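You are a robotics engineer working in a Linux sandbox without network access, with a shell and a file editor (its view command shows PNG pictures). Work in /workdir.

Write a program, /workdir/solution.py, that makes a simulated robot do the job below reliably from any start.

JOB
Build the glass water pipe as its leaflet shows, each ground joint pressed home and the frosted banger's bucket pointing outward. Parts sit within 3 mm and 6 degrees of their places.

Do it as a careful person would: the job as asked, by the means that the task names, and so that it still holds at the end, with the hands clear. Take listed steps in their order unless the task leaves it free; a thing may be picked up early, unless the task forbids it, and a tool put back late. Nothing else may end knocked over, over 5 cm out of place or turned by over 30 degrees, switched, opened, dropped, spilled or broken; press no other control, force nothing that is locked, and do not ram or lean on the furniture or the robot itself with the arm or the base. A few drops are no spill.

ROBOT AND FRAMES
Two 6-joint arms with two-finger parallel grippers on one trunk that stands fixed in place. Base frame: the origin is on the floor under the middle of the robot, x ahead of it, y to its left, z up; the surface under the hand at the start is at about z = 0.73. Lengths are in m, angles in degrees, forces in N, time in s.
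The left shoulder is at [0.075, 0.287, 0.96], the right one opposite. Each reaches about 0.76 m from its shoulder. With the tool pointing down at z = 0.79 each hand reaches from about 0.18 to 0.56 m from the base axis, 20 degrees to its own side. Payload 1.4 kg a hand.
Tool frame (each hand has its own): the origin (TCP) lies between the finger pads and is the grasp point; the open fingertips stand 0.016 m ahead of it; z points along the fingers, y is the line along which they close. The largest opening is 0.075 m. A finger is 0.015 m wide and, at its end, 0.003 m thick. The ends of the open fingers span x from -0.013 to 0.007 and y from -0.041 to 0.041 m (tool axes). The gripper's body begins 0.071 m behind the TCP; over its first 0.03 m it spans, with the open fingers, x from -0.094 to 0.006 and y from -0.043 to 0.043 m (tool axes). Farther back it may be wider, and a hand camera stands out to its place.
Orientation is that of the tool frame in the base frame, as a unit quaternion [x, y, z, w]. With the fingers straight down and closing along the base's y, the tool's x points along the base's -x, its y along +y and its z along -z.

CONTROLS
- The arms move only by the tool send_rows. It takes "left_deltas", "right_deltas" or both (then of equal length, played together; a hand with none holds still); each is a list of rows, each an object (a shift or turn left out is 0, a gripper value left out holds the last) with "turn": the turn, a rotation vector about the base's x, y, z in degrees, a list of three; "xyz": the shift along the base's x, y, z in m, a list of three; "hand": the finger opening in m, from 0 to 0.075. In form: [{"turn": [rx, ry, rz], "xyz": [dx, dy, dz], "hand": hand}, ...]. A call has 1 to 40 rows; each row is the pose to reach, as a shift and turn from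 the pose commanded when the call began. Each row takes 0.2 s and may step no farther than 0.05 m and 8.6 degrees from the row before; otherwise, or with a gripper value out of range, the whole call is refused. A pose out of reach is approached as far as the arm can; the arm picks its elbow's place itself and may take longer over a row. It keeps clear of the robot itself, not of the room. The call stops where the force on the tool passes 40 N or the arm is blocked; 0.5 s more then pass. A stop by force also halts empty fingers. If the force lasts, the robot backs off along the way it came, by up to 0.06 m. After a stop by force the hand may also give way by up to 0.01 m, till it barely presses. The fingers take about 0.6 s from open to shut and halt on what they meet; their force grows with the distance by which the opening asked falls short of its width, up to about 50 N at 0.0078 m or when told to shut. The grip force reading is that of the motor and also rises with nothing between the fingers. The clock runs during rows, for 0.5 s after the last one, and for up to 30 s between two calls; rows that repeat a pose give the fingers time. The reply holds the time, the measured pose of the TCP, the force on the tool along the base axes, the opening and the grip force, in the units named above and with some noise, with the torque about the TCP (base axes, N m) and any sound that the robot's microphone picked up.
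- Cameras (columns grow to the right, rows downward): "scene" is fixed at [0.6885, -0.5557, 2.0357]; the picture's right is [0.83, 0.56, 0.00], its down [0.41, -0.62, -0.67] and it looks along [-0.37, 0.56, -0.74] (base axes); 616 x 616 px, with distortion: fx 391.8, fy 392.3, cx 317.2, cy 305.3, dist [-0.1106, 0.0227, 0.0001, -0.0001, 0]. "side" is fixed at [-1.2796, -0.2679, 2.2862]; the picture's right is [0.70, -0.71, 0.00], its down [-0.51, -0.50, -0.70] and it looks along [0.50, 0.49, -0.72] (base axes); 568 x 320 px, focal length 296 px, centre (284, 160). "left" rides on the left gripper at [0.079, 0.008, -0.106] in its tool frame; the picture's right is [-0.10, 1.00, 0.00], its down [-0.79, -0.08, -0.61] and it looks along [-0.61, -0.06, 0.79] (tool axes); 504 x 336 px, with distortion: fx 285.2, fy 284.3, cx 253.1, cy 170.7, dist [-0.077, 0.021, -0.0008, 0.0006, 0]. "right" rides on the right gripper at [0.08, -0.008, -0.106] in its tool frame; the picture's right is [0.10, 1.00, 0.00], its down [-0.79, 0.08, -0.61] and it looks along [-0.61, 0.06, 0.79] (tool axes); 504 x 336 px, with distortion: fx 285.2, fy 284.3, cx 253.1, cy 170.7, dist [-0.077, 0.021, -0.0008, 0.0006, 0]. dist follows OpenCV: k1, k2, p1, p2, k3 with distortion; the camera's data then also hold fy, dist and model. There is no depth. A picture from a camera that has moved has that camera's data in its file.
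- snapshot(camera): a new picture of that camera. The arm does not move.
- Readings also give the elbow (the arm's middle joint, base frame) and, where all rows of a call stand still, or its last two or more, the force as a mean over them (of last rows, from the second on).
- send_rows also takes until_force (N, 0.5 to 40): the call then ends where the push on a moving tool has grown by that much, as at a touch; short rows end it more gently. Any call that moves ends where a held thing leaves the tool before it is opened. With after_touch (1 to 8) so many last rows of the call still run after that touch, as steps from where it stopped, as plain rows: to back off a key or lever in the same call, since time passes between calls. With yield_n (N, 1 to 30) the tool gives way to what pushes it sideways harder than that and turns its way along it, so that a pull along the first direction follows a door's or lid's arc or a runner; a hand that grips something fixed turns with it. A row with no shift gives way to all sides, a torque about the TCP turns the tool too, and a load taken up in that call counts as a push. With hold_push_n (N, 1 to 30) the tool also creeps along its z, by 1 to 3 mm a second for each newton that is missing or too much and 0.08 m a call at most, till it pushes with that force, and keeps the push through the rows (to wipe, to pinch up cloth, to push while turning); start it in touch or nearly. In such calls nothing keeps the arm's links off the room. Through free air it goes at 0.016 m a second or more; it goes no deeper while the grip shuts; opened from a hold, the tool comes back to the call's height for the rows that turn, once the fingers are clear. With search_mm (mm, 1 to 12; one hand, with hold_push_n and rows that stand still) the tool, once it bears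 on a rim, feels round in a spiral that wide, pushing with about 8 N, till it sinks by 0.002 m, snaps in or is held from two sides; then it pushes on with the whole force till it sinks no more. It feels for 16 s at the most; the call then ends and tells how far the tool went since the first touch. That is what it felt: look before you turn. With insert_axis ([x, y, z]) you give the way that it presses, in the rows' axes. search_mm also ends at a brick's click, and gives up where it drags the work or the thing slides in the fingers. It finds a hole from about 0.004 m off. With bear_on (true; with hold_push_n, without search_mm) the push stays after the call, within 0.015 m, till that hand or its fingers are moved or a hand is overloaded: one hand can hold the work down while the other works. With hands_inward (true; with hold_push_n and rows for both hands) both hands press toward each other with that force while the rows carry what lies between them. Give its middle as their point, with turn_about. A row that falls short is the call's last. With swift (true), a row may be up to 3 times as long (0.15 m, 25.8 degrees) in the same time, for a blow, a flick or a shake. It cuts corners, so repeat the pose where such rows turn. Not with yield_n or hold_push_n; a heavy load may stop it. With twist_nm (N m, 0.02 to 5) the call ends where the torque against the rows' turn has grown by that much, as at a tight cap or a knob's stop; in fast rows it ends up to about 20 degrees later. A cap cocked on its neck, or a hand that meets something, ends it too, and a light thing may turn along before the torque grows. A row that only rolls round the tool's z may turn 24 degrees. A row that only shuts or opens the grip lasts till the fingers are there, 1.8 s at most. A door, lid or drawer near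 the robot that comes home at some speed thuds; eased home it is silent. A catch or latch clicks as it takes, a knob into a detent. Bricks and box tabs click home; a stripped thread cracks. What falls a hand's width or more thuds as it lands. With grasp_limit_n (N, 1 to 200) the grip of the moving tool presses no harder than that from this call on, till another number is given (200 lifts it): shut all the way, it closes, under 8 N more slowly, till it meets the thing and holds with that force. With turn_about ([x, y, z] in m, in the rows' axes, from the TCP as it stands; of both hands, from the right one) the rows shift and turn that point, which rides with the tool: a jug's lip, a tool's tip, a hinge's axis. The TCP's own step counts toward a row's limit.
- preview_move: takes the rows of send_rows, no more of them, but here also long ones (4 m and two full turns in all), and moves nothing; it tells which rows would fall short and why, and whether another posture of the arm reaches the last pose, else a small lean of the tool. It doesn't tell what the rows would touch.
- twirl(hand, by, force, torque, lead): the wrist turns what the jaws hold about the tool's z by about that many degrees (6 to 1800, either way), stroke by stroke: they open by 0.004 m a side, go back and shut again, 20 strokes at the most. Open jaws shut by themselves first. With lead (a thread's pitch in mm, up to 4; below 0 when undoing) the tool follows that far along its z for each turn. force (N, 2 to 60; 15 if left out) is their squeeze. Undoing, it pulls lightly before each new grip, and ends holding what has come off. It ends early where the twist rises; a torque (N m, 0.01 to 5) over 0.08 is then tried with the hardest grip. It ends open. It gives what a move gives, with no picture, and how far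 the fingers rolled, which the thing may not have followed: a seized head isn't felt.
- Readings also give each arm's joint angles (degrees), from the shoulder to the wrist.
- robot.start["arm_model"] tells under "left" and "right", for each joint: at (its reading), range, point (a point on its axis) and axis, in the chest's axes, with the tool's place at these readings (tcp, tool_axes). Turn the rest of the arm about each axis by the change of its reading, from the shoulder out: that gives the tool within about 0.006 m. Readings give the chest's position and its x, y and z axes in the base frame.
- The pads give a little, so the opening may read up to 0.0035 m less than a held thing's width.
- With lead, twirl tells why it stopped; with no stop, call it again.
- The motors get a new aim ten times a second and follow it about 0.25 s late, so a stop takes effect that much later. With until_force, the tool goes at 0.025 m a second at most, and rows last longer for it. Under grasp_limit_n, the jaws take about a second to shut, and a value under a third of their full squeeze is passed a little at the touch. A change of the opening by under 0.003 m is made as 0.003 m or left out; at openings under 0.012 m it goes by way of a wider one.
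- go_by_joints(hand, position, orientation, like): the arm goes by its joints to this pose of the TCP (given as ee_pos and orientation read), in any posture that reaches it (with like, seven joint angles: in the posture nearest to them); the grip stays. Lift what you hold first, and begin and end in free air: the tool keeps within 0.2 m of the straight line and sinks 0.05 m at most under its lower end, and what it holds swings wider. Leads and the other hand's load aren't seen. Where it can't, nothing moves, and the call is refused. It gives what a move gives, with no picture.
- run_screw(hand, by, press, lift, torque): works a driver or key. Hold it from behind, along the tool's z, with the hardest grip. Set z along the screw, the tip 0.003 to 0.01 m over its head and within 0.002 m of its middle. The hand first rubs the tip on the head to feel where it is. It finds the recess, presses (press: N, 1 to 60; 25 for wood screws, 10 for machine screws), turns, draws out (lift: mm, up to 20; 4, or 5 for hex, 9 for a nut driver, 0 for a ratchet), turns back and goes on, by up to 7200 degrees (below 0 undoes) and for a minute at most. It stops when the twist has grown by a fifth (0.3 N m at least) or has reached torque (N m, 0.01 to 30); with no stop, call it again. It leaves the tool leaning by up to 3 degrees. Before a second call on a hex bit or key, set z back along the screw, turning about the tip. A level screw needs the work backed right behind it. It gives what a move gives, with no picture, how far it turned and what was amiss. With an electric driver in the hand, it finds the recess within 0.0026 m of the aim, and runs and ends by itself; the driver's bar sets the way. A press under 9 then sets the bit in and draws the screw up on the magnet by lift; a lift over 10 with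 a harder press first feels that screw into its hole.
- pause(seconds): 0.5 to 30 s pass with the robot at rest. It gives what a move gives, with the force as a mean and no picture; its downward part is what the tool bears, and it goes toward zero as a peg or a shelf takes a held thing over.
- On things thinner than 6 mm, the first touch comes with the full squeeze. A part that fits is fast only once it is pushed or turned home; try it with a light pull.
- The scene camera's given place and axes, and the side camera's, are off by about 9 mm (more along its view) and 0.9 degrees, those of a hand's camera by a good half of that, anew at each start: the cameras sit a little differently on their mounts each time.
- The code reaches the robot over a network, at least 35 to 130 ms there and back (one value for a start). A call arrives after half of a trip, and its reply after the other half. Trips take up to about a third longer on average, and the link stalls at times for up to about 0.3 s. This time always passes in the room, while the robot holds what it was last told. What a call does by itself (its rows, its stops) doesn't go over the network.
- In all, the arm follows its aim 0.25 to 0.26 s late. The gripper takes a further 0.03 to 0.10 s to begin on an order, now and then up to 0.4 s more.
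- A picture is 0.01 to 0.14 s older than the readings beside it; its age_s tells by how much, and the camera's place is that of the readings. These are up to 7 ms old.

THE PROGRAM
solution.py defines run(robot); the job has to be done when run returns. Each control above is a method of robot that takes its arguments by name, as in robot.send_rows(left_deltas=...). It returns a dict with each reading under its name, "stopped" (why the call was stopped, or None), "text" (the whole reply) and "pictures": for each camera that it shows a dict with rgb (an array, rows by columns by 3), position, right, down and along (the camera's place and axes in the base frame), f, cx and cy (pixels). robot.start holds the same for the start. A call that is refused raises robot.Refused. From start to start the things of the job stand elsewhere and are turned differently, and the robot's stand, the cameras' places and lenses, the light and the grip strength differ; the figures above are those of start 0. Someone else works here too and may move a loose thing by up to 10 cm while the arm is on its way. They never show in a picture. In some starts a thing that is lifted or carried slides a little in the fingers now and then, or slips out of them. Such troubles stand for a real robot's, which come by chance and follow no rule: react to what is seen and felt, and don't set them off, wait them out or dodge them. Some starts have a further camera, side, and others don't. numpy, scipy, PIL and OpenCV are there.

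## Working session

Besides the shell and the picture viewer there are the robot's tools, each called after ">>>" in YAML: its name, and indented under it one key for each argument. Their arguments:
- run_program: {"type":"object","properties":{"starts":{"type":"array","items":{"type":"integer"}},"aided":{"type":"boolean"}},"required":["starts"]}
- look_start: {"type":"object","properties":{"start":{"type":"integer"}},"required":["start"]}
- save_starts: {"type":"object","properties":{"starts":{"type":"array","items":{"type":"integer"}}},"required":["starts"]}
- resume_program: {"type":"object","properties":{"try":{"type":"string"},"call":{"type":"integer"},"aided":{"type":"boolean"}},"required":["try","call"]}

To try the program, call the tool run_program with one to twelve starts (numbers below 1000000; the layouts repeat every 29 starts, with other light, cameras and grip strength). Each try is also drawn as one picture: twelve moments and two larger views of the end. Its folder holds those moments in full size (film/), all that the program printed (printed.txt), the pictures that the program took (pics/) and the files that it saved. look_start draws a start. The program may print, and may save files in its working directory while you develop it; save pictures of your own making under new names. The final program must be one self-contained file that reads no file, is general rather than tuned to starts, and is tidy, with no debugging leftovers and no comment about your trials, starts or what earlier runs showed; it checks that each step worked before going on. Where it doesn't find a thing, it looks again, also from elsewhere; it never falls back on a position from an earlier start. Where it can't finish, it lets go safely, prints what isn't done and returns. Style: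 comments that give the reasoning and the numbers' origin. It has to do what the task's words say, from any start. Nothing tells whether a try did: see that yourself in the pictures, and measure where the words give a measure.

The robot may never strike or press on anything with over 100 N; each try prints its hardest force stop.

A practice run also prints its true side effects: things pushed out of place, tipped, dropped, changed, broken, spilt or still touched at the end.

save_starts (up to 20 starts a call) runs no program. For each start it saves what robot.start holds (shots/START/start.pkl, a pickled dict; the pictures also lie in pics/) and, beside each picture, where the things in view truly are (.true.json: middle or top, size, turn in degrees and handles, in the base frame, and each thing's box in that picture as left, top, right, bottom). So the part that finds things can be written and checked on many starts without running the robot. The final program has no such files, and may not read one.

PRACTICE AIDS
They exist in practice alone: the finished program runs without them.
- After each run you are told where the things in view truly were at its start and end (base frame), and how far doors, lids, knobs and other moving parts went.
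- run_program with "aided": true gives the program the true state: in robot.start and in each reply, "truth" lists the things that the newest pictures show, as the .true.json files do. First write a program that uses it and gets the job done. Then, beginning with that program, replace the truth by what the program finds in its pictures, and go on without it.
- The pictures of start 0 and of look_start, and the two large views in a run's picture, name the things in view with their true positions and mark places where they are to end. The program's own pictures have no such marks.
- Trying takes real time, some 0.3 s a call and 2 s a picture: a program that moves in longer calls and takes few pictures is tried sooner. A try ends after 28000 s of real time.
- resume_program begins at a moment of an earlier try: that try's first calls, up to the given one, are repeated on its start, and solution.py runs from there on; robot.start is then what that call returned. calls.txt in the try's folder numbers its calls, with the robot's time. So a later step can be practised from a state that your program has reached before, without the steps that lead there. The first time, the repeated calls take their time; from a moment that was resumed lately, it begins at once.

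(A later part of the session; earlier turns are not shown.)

>>> run_program:
  starts: [5000,5001,5002,5003,5004,5005,5006,5007,5008,5009,5010,5011]

```text
start 5000: the program ran to its end; ended at 890 s after 654 calls; force stops 0; side effects: none; picture: runs/023_start5000/film.png
truly, at the start (base frame, m): honeycomb diffuser middle [0.351, 0.208, 0.757], turned -89.0 degrees; honeycomb diffuser middle [0.39, -0.372, 0.757], turned -91.0 degrees; banger liner middle [0.392, -0.236, 0.752], turned -91.0 degrees; bubble cap middle [0.391, -0.304, 0.771], turned -91.0 degrees; bowl lid middle [0.349, 0.276, 0.764], turned -89.0 degrees; long downstem middle [0.475, 0.211, 0.774], turned -89.0 degrees; reclaim catcher middle [0.516, -0.237, 0.771], turned -91.0 degrees; blue chamber middle [0.514, -0.373, 0.778], turned -91.0 degrees; small ash catcher middle [0.473, 0.279, 0.777], turned -89.0 degrees; frosted banger middle [0.454, -0.261, 0.765], turned -91.0 degrees; short downstem middle [0.435, 0.131, 0.741], turned 156.0 degrees; green chamber middle [0.472, 0.347, 0.778], turned -89.0 degrees; round bowl middle [0.411, 0.277, 0.762], turned -89.0 degrees; straight mouthpiece middle [0.515, -0.305, 0.787], turned -91.0 degrees; second bamboo rack middle [0.453, -0.305, 0.744], turned -91.0 degrees; pipe base middle [0.448, -0.03, 0.772], turned -90.0 degrees
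truly, at the end (base frame, m): banger liner middle [0.449, -0.154, 0.881], turned -65.0 degrees; bubble cap middle [0.449, -0.154, 0.911], turned -71.0 degrees; bowl lid middle [0.448, 0.049, 0.95], turned -69.0 degrees; long downstem middle [0.448, 0.05, 0.793], turned -110.0 degrees; reclaim catcher middle [0.448, -0.11, 0.821], turned -60.0 degrees; blue chamber middle [0.448, -0.03, 0.835], turned -12.0 degrees; small ash catcher middle [0.448, 0.05, 0.852], turned -118.0 degrees; frosted banger middle [0.448, -0.135, 0.861], turned -90.0 degrees; short downstem middle [0.448, 0.05, 0.884], turned 170.0 degrees; green chamber middle [0.448, -0.03, 0.895], turned -127.0 degrees; round bowl middle [0.448, 0.05, 0.92], turned -117.0 degrees; straight mouthpiece middle [0.448, -0.03, 0.964], turned -53.0 degrees; first bamboo rack middle [0.411, 0.277, 0.744], turned -89.0 degrees; second bamboo rack middle [0.453, -0.305, 0.744], turned -91.0 degrees
The pipe is built.

start 5001: the program ran to its end; ended at 930 s after 667 calls; force stops 0; side effects: none; picture: runs/023_start5001/film.png
truly, at the start (base frame, m): honeycomb diffuser middle [0.383, 0.332, 0.757], turned -76.0 degrees; honeycomb diffuser middle [0.448, -0.242, 0.757], turned -81.0 degrees; banger liner middle [0.426, -0.108, 0.752], turned -81.0 degrees; bubble cap middle [0.437, -0.175, 0.771], turned -81.0 degrees; bowl lid middle [0.366, 0.398, 0.764], turned -76.0 degrees; long downstem middle [0.515, 0.321, 0.77], turned -93.0 degrees; reclaim catcher middle [0.548, -0.088, 0.771], turned -81.0 degrees; blue chamber middle [0.571, -0.222, 0.778], turned -81.0 degrees; small ash catcher middle [0.487, 0.427, 0.777], turned -76.0 degrees; frosted banger middle [0.491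, -0.122, 0.765], turned -81.0 degrees; short downstem middle [0.443, 0.346, 0.766], turned -76.0 degrees; green chamber middle [0.47, 0.493, 0.778], turned -76.0 degrees; round bowl middle [0.426, 0.412, 0.762], turned -76.0 degrees; straight mouthpiece middle [0.56, -0.155, 0.787], turned -81.0 degrees; pipe base middle [0.498, 0.12, 0.772], turned -90.0 degrees; first bamboo rack middle [0.427, 0.412, 0.744], turned -76.0 degrees
truly, at the end (base frame, m): bowl lid middle [0.498, 0.2, 0.95], turned -133.0 degrees; long downstem middle [0.498, 0.2, 0.793], turned -101.0 degrees; reclaim catcher middle [0.499, 0.04, 0.821], turned -53.0 degrees; blue chamber middle [0.498, 0.12, 0.835], turned -45.0 degrees; small ash catcher middle [0.498, 0.2, 0.852], turned -107.0 degrees; frosted banger middle [0.499, 0.015, 0.861], turned -90.0 degrees; short downstem middle [0.498, 0.2, 0.884], turned -92.0 degrees; green chamber middle [0.498, 0.12, 0.895], turned -135.0 degrees; round bowl middle [0.498, 0.2, 0.92], turned -102.0 degrees; straight mouthpiece middle [0.498, 0.12, 0.964], turned -65.0 degrees; first bamboo rack middle [0.426, 0.413, 0.744], turned -76.0 degrees; second bamboo rack middle [0.498, -0.165, 0.744], turned -81.0 degrees
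The pipe is built.

start 5002: the program ran to its end; ended at 893 s after 622 calls; force stops 0; side effects: none; picture: runs/023_start5002/film.png
truly, at the start (base frame, m): honeycomb diffuser middle [0.283, 0.155, 0.757], turned -79.0 degrees; honeycomb diffuser middle [0.32, -0.383, 0.757], turned -91.0 degrees; banger liner middle [0.323, -0.247, 0.752], turned -91.0 degrees; bubble cap middle [0.322, -0.315, 0.771], turned -91.0 degrees; long downstem middle [0.404, 0.179, 0.774], turned -79.0 degrees; reclaim catcher middle [0.519, -0.207, 0.745], turned -60.0 degrees; blue chamber middle [0.444, -0.386, 0.778], turned -91.0 degrees; small ash catcher middle [0.392, 0.246, 0.777], turned -79.0 degrees; frosted banger middle [0.399, -0.219, 0.764], turned -96.0 degrees; short downstem middle [0.344, 0.167, 0.766], turned -79.0 degrees; green chamber middle [0.379, 0.312, 0.778], turned -79.0 degrees; round bowl middle [0.331, 0.234, 0.762], turned -79.0 degrees; straight mouthpiece middle [0.446, -0.318, 0.787], turned -91.0 degrees; first bamboo rack middle [0.331, 0.234, 0.744], turned -79.0 degrees; pipe base middle [0.398, -0.03, 0.772], turned -90.0 degrees; second bamboo rack middle [0.384, -0.316, 0.744], turned -91.0 degrees
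truly, at the end (base frame, m): banger liner middle [0.398, -0.153, 0.881], turned -85.0 degrees; bubble cap middle [0.398, -0.153, 0.911], turned 5.0 degrees; bowl lid middle [0.398, 0.05, 0.95], turned -101.0 degrees; long downstem middle [0.398, 0.05, 0.793], turned -89.0 degrees; reclaim catcher middle [0.398, -0.11, 0.821], turned 135.0 degrees; blue chamber middle [0.398, -0.03, 0.835], turned -65.0 degrees; small ash catcher middle [0.398, 0.05, 0.852], turned -107.0 degrees; frosted banger middle [0.398, -0.135, 0.861], turned -91.0 degrees; short downstem middle [0.398, 0.05, 0.884], turned -96.0 degrees; green chamber middle [0.398, -0.03, 0.895], turned -126.0 degrees; round bowl middle [0.398, 0.05, 0.92], turned -104.0 degrees; straight mouthpiece middle [0.398, -0.03, 0.964], turned -56.0 degrees; second bamboo rack middle [0.384, -0.316, 0.744], turned -91.0 degrees; first bamboo rack middle [0.331, 0.234, 0.744], turned -79.0 degrees; teal t-shirt middle [0.601, -0.581, 0.774], its own corners (two of the hem, then the upper outer ends) [[0.593, -0.488, 0.733], [0.62, -0.592, 0.732], [0.472, -0.501, 0.742], [0.661, -0.513, 0.731]], the middle of its top edge [0.569, -0.692, 0.734], 12% lying open
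The pipe is built.

start 5003: the program ran to its end; ended at 1040 s after 739 calls; force stops 0; side effects: none; picture: runs/023_start5003/film.png
truly, at the start (base frame, m): honeycomb diffuser middle [0.443, 0.238, 0.757], turned -90.0 degrees; honeycomb diffuser middle [0.421, -0.267, 0.757], turned -98.0 degrees; banger liner middle [0.376, -0.079, 0.743], turned -143.0 degrees; bubble cap middle [0.431, -0.2, 0.771], turned -98.0 degrees; bowl lid middle [0.443, 0.306, 0.764], turned -90.0 degrees; long downstem middle [0.347, 0.229, 0.74], turned -159.0 degrees; reclaim catcher middle [0.366, -0.134, 0.745], turned 91.0 degrees; blue chamber middle [0.543, -0.285, 0.778], turned -98.0 degrees; small ash catcher middle [0.567, 0.306, 0.777], turned -90.0 degrees; frosted banger middle [0.498, -0.166, 0.765], turned -98.0 degrees; short downstem middle [0.505, 0.238, 0.766], turned -90.0 degrees; green chamber middle [0.567, 0.374, 0.778], turned -90.0 degrees; round bowl middle [0.505, 0.306, 0.762], turned -90.0 degrees; straight mouthpiece middle [0.553, -0.218, 0.787], turned -98.0 degrees; first bamboo rack middle [0.505, 0.306, 0.744], turned -90.0 degrees; second bamboo rack middle [0.492, -0.209, 0.744], turned -98.0 degrees
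truly, at the end (base frame, m): banger liner middle [0.503, -0.054, 0.881], turned 143.0 degrees; bubble cap middle [0.504, -0.054, 0.911], turned -72.0 degrees; bowl lid middle [0.499, 0.15, 0.95], turned -102.0 degrees; long downstem middle [0.499, 0.151, 0.793], turned -128.0 degrees; reclaim catcher middle [0.502, -0.009, 0.821], turned -120.0 degrees; blue chamber middle [0.501, 0.071, 0.835], turned -46.0 degrees; small ash catcher middle [0.499, 0.151, 0.852], turned -105.0 degrees; frosted banger middle [0.502, -0.034, 0.861], turned -90.0 degrees; short downstem middle [0.499, 0.151, 0.884], turned -81.0 degrees; green chamber middle [0.501, 0.071, 0.895], turned -127.0 degrees; round bowl middle [0.499, 0.151, 0.92], turned -104.0 degrees; straight mouthpiece middle [0.501, 0.071, 0.964], turned -58.0 degrees; first bamboo rack middle [0.505, 0.305, 0.744], turned -90.0 degrees; second bamboo rack middle [0.492, -0.209, 0.744], turned -98.0 degrees
The pipe is built.

start 5004: the program ran to its end; ended at 922 s after 619 calls; force stops 0; side effects: none; picture: runs/023_start5004/film.png
truly, at the start (base frame, m): honeycomb diffuser middle [0.422, 0.258, 0.757], turned -84.0 degrees; banger liner middle [0.431, -0.117, 0.752], turned -82.0 degrees; bubble cap middle [0.441, -0.185, 0.771], turned -82.0 degrees; bowl lid middle [0.415, 0.326, 0.764], turned -84.0 degrees; long downstem middle [0.545, 0.271, 0.774], turned -84.0 degrees; reclaim catcher middle [0.554, -0.1, 0.771], turned -82.0 degrees; blue chamber middle [0.573, -0.234, 0.778], turned -82.0 degrees; small ash catcher middle [0.538, 0.338, 0.777], turned -84.0 degrees; frosted banger middle [0.496, -0.133, 0.765], turned -82.0 degrees; short downstem middle [0.483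, 0.264, 0.766], turned -84.0 degrees; green chamber middle [0.531, 0.406, 0.778], turned -84.0 degrees; round bowl middle [0.476, 0.332, 0.762], turned -84.0 degrees; straight mouthpiece middle [0.564, -0.167, 0.787], turned -82.0 degrees; first bamboo rack middle [0.476, 0.332, 0.744], turned -84.0 degrees; second bamboo rack middle [0.502, -0.176, 0.744], turned -82.0 degrees
truly, at the end (base frame, m): banger liner middle [0.5, -0.054, 0.881], turned -83.0 degrees; bubble cap middle [0.501, -0.053, 0.911], turned -74.0 degrees; bowl lid middle [0.499, 0.149, 0.95], turned -109.0 degrees; long downstem middle [0.498, 0.15, 0.793], turned -99.0 degrees; reclaim catcher middle [0.499, -0.01, 0.821], turned -54.0 degrees; blue chamber middle [0.499, 0.07, 0.835], turned -61.0 degrees; small ash catcher middle [0.498, 0.15, 0.852], turned -98.0 degrees; frosted banger middle [0.499, -0.035, 0.861], turned -89.0 degrees; short downstem middle [0.498, 0.15, 0.884], turned -92.0 degrees; green chamber middle [0.499, 0.07, 0.895], turned -125.0 degrees; round bowl middle [0.498, 0.15, 0.92], turned -116.0 degrees; straight mouthpiece middle [0.499, 0.07, 0.964], turned -55.0 degrees; first bamboo rack middle [0.476, 0.332, 0.744], turned -84.0 degrees; second bamboo rack middle [0.502, -0.176, 0.744], turned -82.0 degrees
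The pipe is built.

start 5005: the program ran to its end; ended at 837 s after 578 calls; force stops 0; side effects: none; picture: runs/023_start5005/film.png
truly, at the start (base frame, m): honeycomb diffuser middle [0.314, 0.262, 0.757], turned -87.0 degrees; honeycomb diffuser middle [0.352, -0.302, 0.757], turned -85.0 degrees; banger liner middle [0.34, -0.166, 0.752], turned -85.0 degrees; bubble cap middle [0.346, -0.234, 0.771], turned -85.0 degrees; bowl lid middle [0.31, 0.33, 0.764], turned -87.0 degrees; long downstem middle [0.437, 0.269, 0.774], turned -87.0 degrees; reclaim catcher middle [0.464, -0.156, 0.771], turned -85.0 degrees; blue chamber middle [0.475, -0.291, 0.778], turned -85.0 degrees; small ash catcher middle [0.433, 0.337, 0.777], turned -87.0 degrees; frosted banger middle [0.404, -0.186, 0.765], turned -85.0 degrees; short downstem middle [0.375, 0.266, 0.766], turned -87.0 degrees; green chamber middle [0.43, 0.405, 0.778], turned -87.0 degrees; round bowl middle [0.372, 0.333, 0.762], turned -87.0 degrees; straight mouthpiece middle [0.47, -0.223, 0.787], turned -85.0 degrees; second bamboo rack middle [0.408, -0.229, 0.744], turned -85.0 degrees; pipe base middle [0.398, 0.02, 0.772], turned -90.0 degrees
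truly, at the end (base frame, m): banger liner middle [0.398, -0.103, 0.881], turned -37.0 degrees; bubble cap middle [0.397, -0.103, 0.911], turned -66.0 degrees; bowl lid middle [0.399, 0.101, 0.95], turned -45.0 degrees; long downstem middle [0.398, 0.1, 0.793], turned -118.0 degrees; reclaim catcher middle [0.398, -0.06, 0.821], turned -52.0 degrees; blue chamber middle [0.398, 0.02, 0.835], turned -3.0 degrees; small ash catcher middle [0.398, 0.1, 0.852], turned -118.0 degrees; frosted banger middle [0.398, -0.085, 0.861], turned -90.0 degrees; short downstem middle [0.398, 0.1, 0.884], turned -106.0 degrees; green chamber middle [0.398, 0.02, 0.895], turned -144.0 degrees; round bowl middle [0.398, 0.1, 0.92], turned -132.0 degrees; straight mouthpiece middle [0.398, 0.02, 0.964], turned -53.0 degrees; first bamboo rack middle [0.371, 0.333, 0.744], turned -87.0 degrees; second bamboo rack middle [0.408, -0.229, 0.744], turned -85.0 degrees; teal t-shirt middle [0.601, -0.532, 0.774], its own corners (two of the hem, then the upper outer ends) [[0.593, -0.438, 0.733], [0.62, -0.542, 0.732], [0.472, -0.451, 0.742], [0.66, -0.463, 0.731]], the middle of its top edge [0.569, -0.642, 0.734], 12% lying open
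The pipe is built.

start 5006: the program ran to its end; ended at 820 s after 581 calls; force stops 0; side effects: none; picture: runs/023_start5006/film.png
truly, at the start (base frame, m): honeycomb diffuser middle [0.297, 0.238, 0.757], turned -104.0 degrees; honeycomb diffuser middle [0.326, -0.309, 0.757], turned -94.0 degrees; banger liner middle [0.335, -0.173, 0.752], turned -94.0 degrees; bubble cap middle [0.33, -0.241, 0.771], turned -94.0 degrees; bowl lid middle [0.313, 0.304, 0.764], turned -104.0 degrees; long downstem middle [0.417, 0.208, 0.774], turned -104.0 degrees; reclaim catcher middle [0.459, -0.181, 0.771], turned -94.0 degrees; blue chamber middle [0.45, -0.317, 0.778], turned -94.0 degrees; small ash catcher middle [0.434, 0.274, 0.777], turned -104.0 degrees; frosted banger middle [0.395, -0.202, 0.765], turned -94.0 degrees; short downstem middle [0.357, 0.223, 0.766], turned -104.0 degrees; green chamber middle [0.45, 0.34, 0.778], turned -104.0 degrees; round bowl middle [0.374, 0.289, 0.762], turned -104.0 degrees; straight mouthpiece middle [0.454, -0.249, 0.787], turned -94.0 degrees; second bamboo rack middle [0.392, -0.245, 0.744], turned -94.0 degrees; pipe base middle [0.398, 0.02, 0.772], turned -90.0 degrees
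truly, at the end (base frame, m): banger liner middle [0.398, -0.103, 0.881], turned -104.0 degrees; bubble cap middle [0.398, -0.102, 0.911], turned -74.0 degrees; bowl lid middle [0.398, 0.1, 0.95], turned -179.0 degrees; long downstem middle [0.398, 0.1, 0.793], turned -122.0 degrees; reclaim catcher middle [0.398, -0.06, 0.821], turned -48.0 degrees; blue chamber middle [0.398, 0.02, 0.835], turned -53.0 degrees; small ash catcher middle [0.398, 0.1, 0.852], turned -130.0 degrees; frosted banger middle [0.398, -0.085, 0.861], turned -91.0 degrees; short downstem middle [0.398, 0.1, 0.884], turned -128.0 degrees; green chamber middle [0.398, 0.02, 0.895], turned -148.0 degrees; round bowl middle [0.398, 0.1, 0.92], turned -129.0 degrees; straight mouthpiece middle [0.398, 0.02, 0.964], turned -61.0 degrees; first bamboo rack middle [0.373, 0.289, 0.744], turned -104.0 degrees; second bamboo rack middle [0.392, -0.245, 0.744], turned -94.0 degrees; teal t-shirt middle [0.601, -0.532, 0.774], its own corners (two of the hem, then the upper outer ends) [[0.593, -0.438, 0.733], [0.62, -0.542, 0.732], [0.472, -0.451, 0.742], [0.66, -0.463, 0.731]], the middle of its top edge [0.569, -0.642, 0.734], 12% lying open
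The pipe is built.

start 5007: the program ran to its end; ended at 911 s after 631 calls; force stops 0; side effects: none; picture: runs/023_start5007/film.png
truly, at the start (base frame, m): honeycomb diffuser middle [0.285, 0.303, 0.757], turned -87.0 degrees; honeycomb diffuser middle [0.346, -0.279, 0.757], turned -88.0 degrees; banger liner middle [0.341, -0.143, 0.752], turned -88.0 degrees; bubble cap middle [0.344, -0.211, 0.771], turned -88.0 degrees; bowl lid middle [0.281, 0.371, 0.764], turned -87.0 degrees; long downstem middle [0.409, 0.311, 0.774], turned -87.0 degrees; reclaim catcher middle [0.281, -0.027, 0.745], turned 0.0 degrees; blue chamber middle [0.47, -0.275, 0.778], turned -88.0 degrees; small ash catcher middle [0.405, 0.379, 0.777], turned -87.0 degrees; frosted banger middle [0.404, -0.166, 0.765], turned -88.0 degrees; short downstem middle [0.347, 0.307, 0.766], turned -87.0 degrees; green chamber middle [0.401, 0.447, 0.778], turned -87.0 degrees; round bowl middle [0.343, 0.375, 0.762], turned -87.0 degrees; straight mouthpiece middle [0.468, -0.207, 0.787], turned -88.0 degrees; second bamboo rack middle [0.406, -0.209, 0.744], turned -88.0 degrees; first bamboo rack middle [0.343, 0.375, 0.744], turned -87.0 degrees
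truly, at the end (base frame, m): banger liner middle [0.397, -0.053, 0.881], turned -56.0 degrees; bubble cap middle [0.397, -0.054, 0.911], turned -61.0 degrees; bowl lid middle [0.398, 0.149, 0.95], turned 126.0 degrees; long downstem middle [0.398, 0.15, 0.793], turned -116.0 degrees; reclaim catcher middle [0.398, -0.01, 0.821], turned 159.0 degrees; blue chamber middle [0.398, 0.07, 0.835], turned -51.0 degrees; small ash catcher middle [0.398, 0.15, 0.852], turned -136.0 degrees; frosted banger middle [0.398, -0.034, 0.861], turned -91.0 degrees; short downstem middle [0.398, 0.15, 0.884], turned -118.0 degrees; green chamber middle [0.398, 0.07, 0.895], turned -139.0 degrees; round bowl middle [0.398, 0.15, 0.92], turned -113.0 degrees; straight mouthpiece middle [0.398, 0.07, 0.964], turned -52.0 degrees; first bamboo rack middle [0.343, 0.375, 0.744], turned -87.0 degrees; second bamboo rack middle [0.405, -0.209, 0.744], turned -88.0 degrees; teal t-shirt middle [0.601, -0.481, 0.774], its own corners (two of the hem, then the upper outer ends) [[0.593, -0.388, 0.733], [0.62, -0.492, 0.732], [0.472, -0.401, 0.742], [0.66, -0.413, 0.731]], the middle of its top edge [0.569, -0.592, 0.734], 12% lying open
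The pipe is built.

start 5008: the program ran to its end; ended at 806 s after 564 calls; force stops 0; side effects: none; picture: runs/023_start5008/film.png
truly, at the start (base frame, m): honeycomb diffuser middle [0.355, 0.267, 0.757], turned -64.0 degrees; honeycomb diffuser middle [0.34, -0.298, 0.757], turned -81.0 degrees; banger liner middle [0.319, -0.163, 0.752], turned -81.0 degrees; bubble cap middle [0.33, -0.231, 0.771], turned -81.0 degrees; bowl lid middle [0.325, 0.328, 0.764], turned -64.0 degrees; long downstem middle [0.466, 0.323, 0.774], turned -64.0 degrees; reclaim catcher middle [0.442, -0.145, 0.771], turned -81.0 degrees; blue chamber middle [0.462, -0.279, 0.778], turned -81.0 degrees; small ash catcher middle [0.436, 0.384, 0.777], turned -64.0 degrees; frosted banger middle [0.384, -0.178, 0.765], turned -81.0 degrees; short downstem middle [0.411, 0.295, 0.766], turned -64.0 degrees; green chamber middle [0.406, 0.444, 0.778], turned -64.0 degrees; round bowl middle [0.38, 0.356, 0.762], turned -64.0 degrees; straight mouthpiece middle [0.452, -0.212, 0.787], turned -81.0 degrees; pipe base middle [0.398, 0.07, 0.772], turned -90.0 degrees; second bamboo rack middle [0.391, -0.221, 0.744], turned -81.0 degrees
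truly, at the end (base frame, m): banger liner middle [0.398, -0.054, 0.881], turned -85.0 degrees; bubble cap middle [0.399, -0.054, 0.911], turned -53.0 degrees; bowl lid middle [0.398, 0.149, 0.95], turned -150.0 degrees; long downstem middle [0.398, 0.15, 0.793], turned -100.0 degrees; reclaim catcher middle [0.398, -0.01, 0.821], turned -55.0 degrees; blue chamber middle [0.398, 0.07, 0.835], turned -59.0 degrees; small ash catcher middle [0.398, 0.15, 0.852], turned -100.0 degrees; frosted banger middle [0.398, -0.034, 0.861], turned -90.0 degrees; short downstem middle [0.398, 0.15, 0.884], turned -84.0 degrees; green chamber middle [0.398, 0.07, 0.895], turned -115.0 degrees; round bowl middle [0.398, 0.15, 0.92], turned -92.0 degrees; straight mouthpiece middle [0.398, 0.07, 0.964], turned -40.0 degrees; first bamboo rack middle [0.38, 0.356, 0.744], turned -64.0 degrees; second bamboo rack middle [0.391, -0.221, 0.744], turned -81.0 degrees; teal t-shirt middle [0.601, -0.481, 0.774], its own corners (two of the hem, then the upper outer ends) [[0.593, -0.388, 0.733], [0.62, -0.492, 0.732], [0.472, -0.401, 0.742], [0.66, -0.413, 0.731]], the middle of its top edge [0.569, -0.592, 0.734], 12% lying open
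The pipe is built.

start 5009: the program ran to its end; ended at 1052 s after 744 calls; force stops 0; side effects: none; picture: runs/023_start5009/film.png
truly, at the start (base frame, m): honeycomb diffuser middle [0.407, 0.293, 0.757], turned -78.0 degrees; honeycomb diffuser middle [0.423, -0.257, 0.757], turned -91.0 degrees; banger liner middle [0.425, -0.122, 0.752], turned -91.0 degrees; bubble cap middle [0.424, -0.19, 0.771], turned -91.0 degrees; bowl lid middle [0.393, 0.359, 0.764], turned -78.0 degrees; long downstem middle [0.528, 0.319, 0.774], turned -78.0 degrees; reclaim catcher middle [0.549, -0.124, 0.771], turned -91.0 degrees; blue chamber middle [0.547, -0.26, 0.778], turned -91.0 degrees; small ash catcher middle [0.514, 0.385, 0.777], turned -78.0 degrees; frosted banger middle [0.487, -0.147, 0.765], turned -91.0 degrees; short downstem middle [0.597, 0.202, 0.741], turned -43.0 degrees; green chamber middle [0.5, 0.452, 0.778], turned -78.0 degrees; round bowl middle [0.453, 0.372, 0.762], turned -78.0 degrees; straight mouthpiece middle [0.548, -0.192, 0.787], turned -91.0 degrees; first bamboo rack middle [0.453, 0.372, 0.744], turned -78.0 degrees; second bamboo rack middle [0.486, -0.191, 0.744], turned -91.0 degrees
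truly, at the end (base frame, m): banger liner middle [0.498, -0.053, 0.881], turned -90.0 degrees; bubble cap middle [0.498, -0.053, 0.911], turned -80.0 degrees; bowl lid middle [0.499, 0.149, 0.95], turned -119.0 degrees; long downstem middle [0.499, 0.15, 0.793], turned -106.0 degrees; reclaim catcher middle [0.498, -0.01, 0.821], turned -124.0 degrees; blue chamber middle [0.499, 0.07, 0.835], turned -72.0 degrees; small ash catcher middle [0.499, 0.15, 0.852], turned -107.0 degrees; frosted banger middle [0.498, -0.034, 0.861], turned -91.0 degrees; short downstem middle [0.499, 0.15, 0.884], turned -172.0 degrees; green chamber middle [0.499, 0.07, 0.895], turned -109.0 degrees; round bowl middle [0.499, 0.15, 0.92], turned -108.0 degrees; straight mouthpiece middle [0.499, 0.07, 0.964], turned -69.0 degrees; first bamboo rack middle [0.453, 0.372, 0.744], turned -78.0 degrees; second bamboo rack middle [0.486, -0.191, 0.744], turned -91.0 degrees
reclaim catcher: the fingers did not close on it as planned
reclaim catcher: it is not where it was
The pipe is built.

start 5010: the program ran to its end; ended at 958 s after 683 calls; force stops 0; side effects: none; picture: runs/023_start5010/film.png
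truly, at the start (base frame, m): honeycomb diffuser middle [0.427, 0.229, 0.757], turned -87.0 degrees; honeycomb diffuser middle [0.458, -0.322, 0.757], turned -75.0 degrees; banger liner middle [0.421, -0.191, 0.752], turned -75.0 degrees; bubble cap middle [0.44, -0.257, 0.771], turned -75.0 degrees; bowl lid middle [0.423, 0.297, 0.764], turned -87.0 degrees; long downstem middle [0.413, 0.405, 0.77], turned 23.0 degrees; reclaim catcher middle [0.541, -0.158, 0.771], turned -75.0 degrees; blue chamber middle [0.577, -0.289, 0.778], turned -75.0 degrees; small ash catcher middle [0.547, 0.304, 0.777], turned -87.0 degrees; frosted banger middle [0.488, -0.199, 0.765], turned -75.0 degrees; short downstem middle [0.496, 0.166, 0.741], turned -164.0 degrees; green chamber middle [0.543, 0.372, 0.778], turned -87.0 degrees; round bowl middle [0.485, 0.301, 0.762], turned -87.0 degrees; straight mouthpiece middle [0.559, -0.224, 0.787], turned -75.0 degrees; pipe base middle [0.498, 0.02, 0.772], turned -90.0 degrees; first bamboo rack middle [0.485, 0.301, 0.744], turned -87.0 degrees
truly, at the end (base frame, m): banger liner middle [0.498, -0.103, 0.881], turned -80.0 degrees; bubble cap middle [0.499, -0.104, 0.911], turned -62.0 degrees; bowl lid middle [0.499, 0.1, 0.95], turned -104.0 degrees; long downstem middle [0.499, 0.1, 0.793], turned -9.0 degrees; reclaim catcher middle [0.498, -0.06, 0.821], turned -58.0 degrees; blue chamber middle [0.498, 0.02, 0.835], turned 24.0 degrees; small ash catcher middle [0.499, 0.1, 0.852], turned -124.0 degrees; frosted banger middle [0.498, -0.085, 0.861], turned -91.0 degrees; short downstem middle [0.499, 0.1, 0.884], turned -179.0 degrees; green chamber middle [0.498, 0.02, 0.895], turned -127.0 degrees; round bowl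 middle [0.499, 0.1, 0.92], turned -126.0 degrees; straight mouthpiece middle [0.498, 0.02, 0.964], turned -41.0 degrees; first bamboo rack middle [0.485, 0.3, 0.744], turned -87.0 degrees; second bamboo rack middle [0.499, -0.24, 0.744], turned -75.0 degrees
The pipe is built.

start 5011: the program ran to its end; ended at 1022 s after 695 calls; force stops 0; side effects: none; picture: runs/023_start5011/film.png
truly, at the start (base frame, m): honeycomb diffuser middle [0.382, 0.188, 0.757], turned -90.0 degrees; honeycomb diffuser middle [0.366, -0.373, 0.757], turned -90.0 degrees; banger liner middle [0.366, -0.237, 0.752], turned -90.0 degrees; bubble cap middle [0.366, -0.305, 0.771], turned -90.0 degrees; bowl lid middle [0.382, 0.256, 0.764], turned -90.0 degrees; long downstem middle [0.506, 0.188, 0.774], turned -90.0 degrees; reclaim catcher middle [0.31, -0.092, 0.745], turned 160.0 degrees; blue chamber middle [0.49, -0.373, 0.778], turned -90.0 degrees; small ash catcher middle [0.506, 0.256, 0.777], turned -90.0 degrees; frosted banger middle [0.428, -0.262, 0.765], turned -90.0 degrees; short downstem middle [0.284, 0.104, 0.741], turned 158.0 degrees; green chamber middle [0.505, 0.324, 0.778], turned -90.0 degrees; round bowl middle [0.268, 0.3, 0.742], turned 168.0 degrees; straight mouthpiece middle [0.49, -0.305, 0.787], turned -90.0 degrees; second bamboo rack middle [0.428, -0.305, 0.744], turned -90.0 degrees; pipe base middle [0.448, -0.03, 0.772], turned -90.0 degrees
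truly, at the end (base frame, m): banger liner middle [0.449, -0.154, 0.881], turned -81.0 degrees; bubble cap middle [0.45, -0.153, 0.911], turned -75.0 degrees; bowl lid middle [0.448, 0.049, 0.95], turned -115.0 degrees; long downstem middle [0.448, 0.05, 0.793], turned -110.0 degrees; reclaim catcher middle [0.448, -0.11, 0.821], turned -153.0 degrees; blue chamber middle [0.448, -0.03, 0.835], turned -69.0 degrees; small ash catcher middle [0.448, 0.05, 0.852], turned -109.0 degrees; frosted banger middle [0.448, -0.134, 0.861], turned -90.0 degrees; short downstem middle [0.448, 0.05, 0.884], turned -140.0 degrees; green chamber middle [0.448, -0.03, 0.895], turned -138.0 degrees; round bowl middle [0.448, 0.05, 0.92], turned 168.0 degrees; straight mouthpiece middle [0.448, -0.03, 0.964], turned -58.0 degrees; second bamboo rack middle [0.428, -0.305, 0.744], turned -90.0 degrees; first bamboo rack middle [0.444, 0.256, 0.744], turned -90.0 degrees
The pipe is built.
```

View /workdir/runs/023_start5003/film.png

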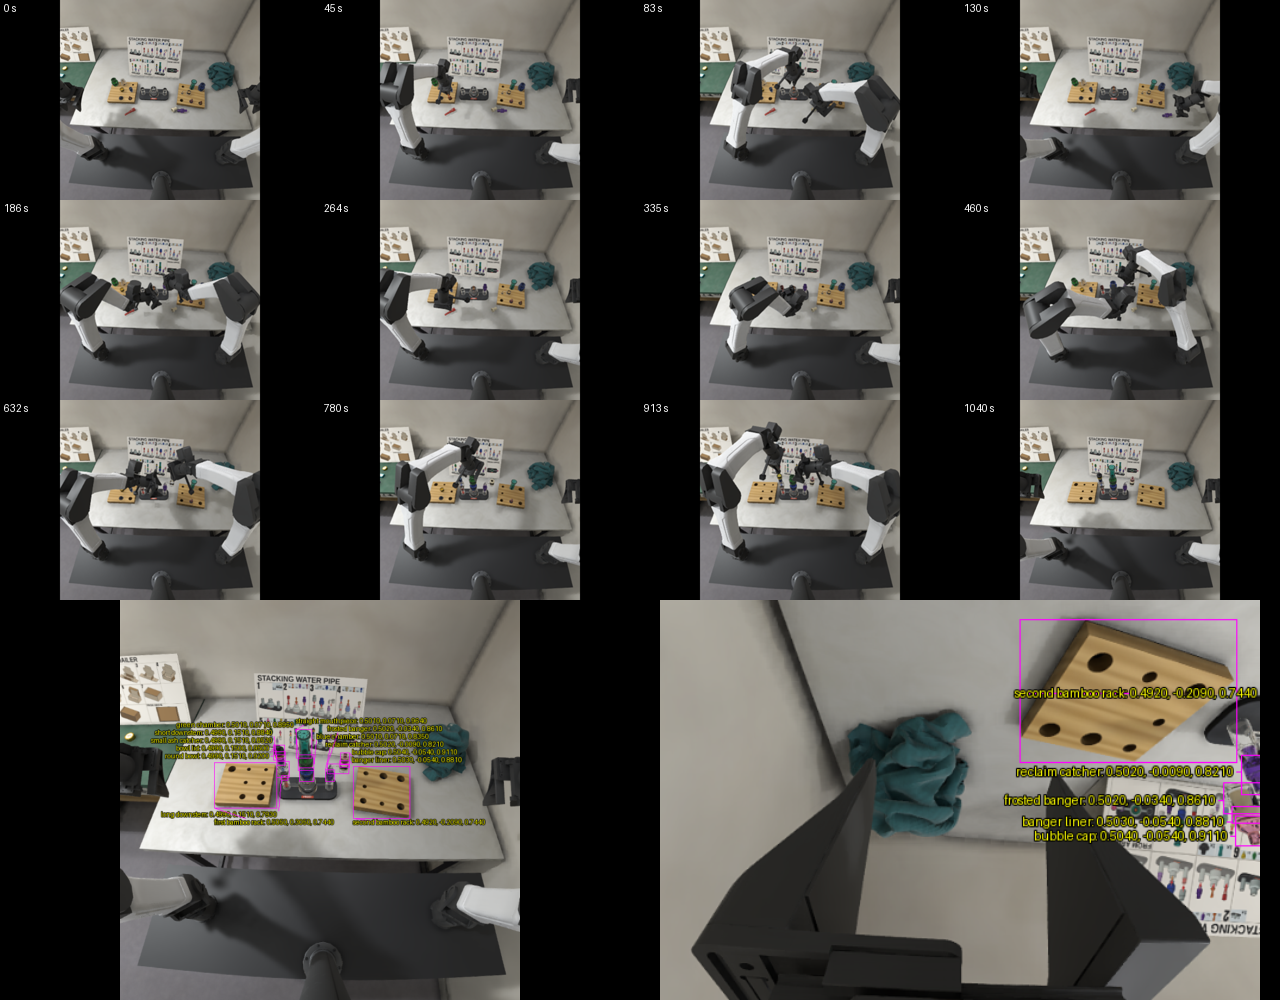

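```bash
cd /workdir; ls runs/023_start5001 runs/023_start5001/film; ls runs/023_start5001/pics | tail -4; tail -5 runs/023_start5001/calls.txt | cut -c1-200; for d in runs/023_*; do echo $d $(grep -c -i snap.*home $d/calls.txt) $(grep -c -i "thud\|left the" $d/calls.txt); done
```

```text
runs/023_start5001:
calls.txt
film
film.png
pics
printed.txt
solution.py

runs/023_start5001/film:
00_0s.png
01_38s.png
02_80s.png
03_107s.png
04_157s.png
05_218s.png
06_304s.png
07_428s.png
08_590s.png
09_691s.png
10_810s.png
11_930s.png
718_left.json
718_left.png
719_right.json
719_right.png
663 921.9 s send_rows
664 922.0 s snapshot
665 922.0 s snapshot
666 926.4 s send_rows
667 929.7 s send_rows
runs/023_start5000 0 0
runs/023_start5001 0 0
runs/023_start5002 0 0
runs/023_start5003 0 0
runs/023_start5004 0 0
runs/023_start5005 0 0
runs/023_start5006 0 0
runs/023_start5007 0 0
runs/023_start5008 0 0
runs/023_start5009 0 0
runs/023_start5010 0 0
runs/023_start5011 0 0
```

```bash
cd /workdir && cat > endmont.py <<'E'
import sys,glob,cv2,numpy as np
tiles=[]
for d in sorted(glob.glob('runs/%s_start*'%sys.argv[1])):
    fs=sorted(glob.glob(d+'/pics/*.png'),key=lambda f:int(f.split('/')[-1].split('_')[0]))[-2:]
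    for f in fs:
        im=cv2.resize(cv2.imread(f),(378,252),interpolation=cv2.INTER_AREA)
        cv2.putText(im,d[-4:],(5,18),0,.6,(0,255,255),2);tiles.append(im)
while len(tiles)%4: tiles.append(tiles[0]*0)
cv2.imwrite('/tmp/a.png',np.vstack([np.hstack(tiles[i:i+4]) for i in range(0,len(tiles),4)]))
E
python3 endmont.py 023
```

```text
(no output)
```

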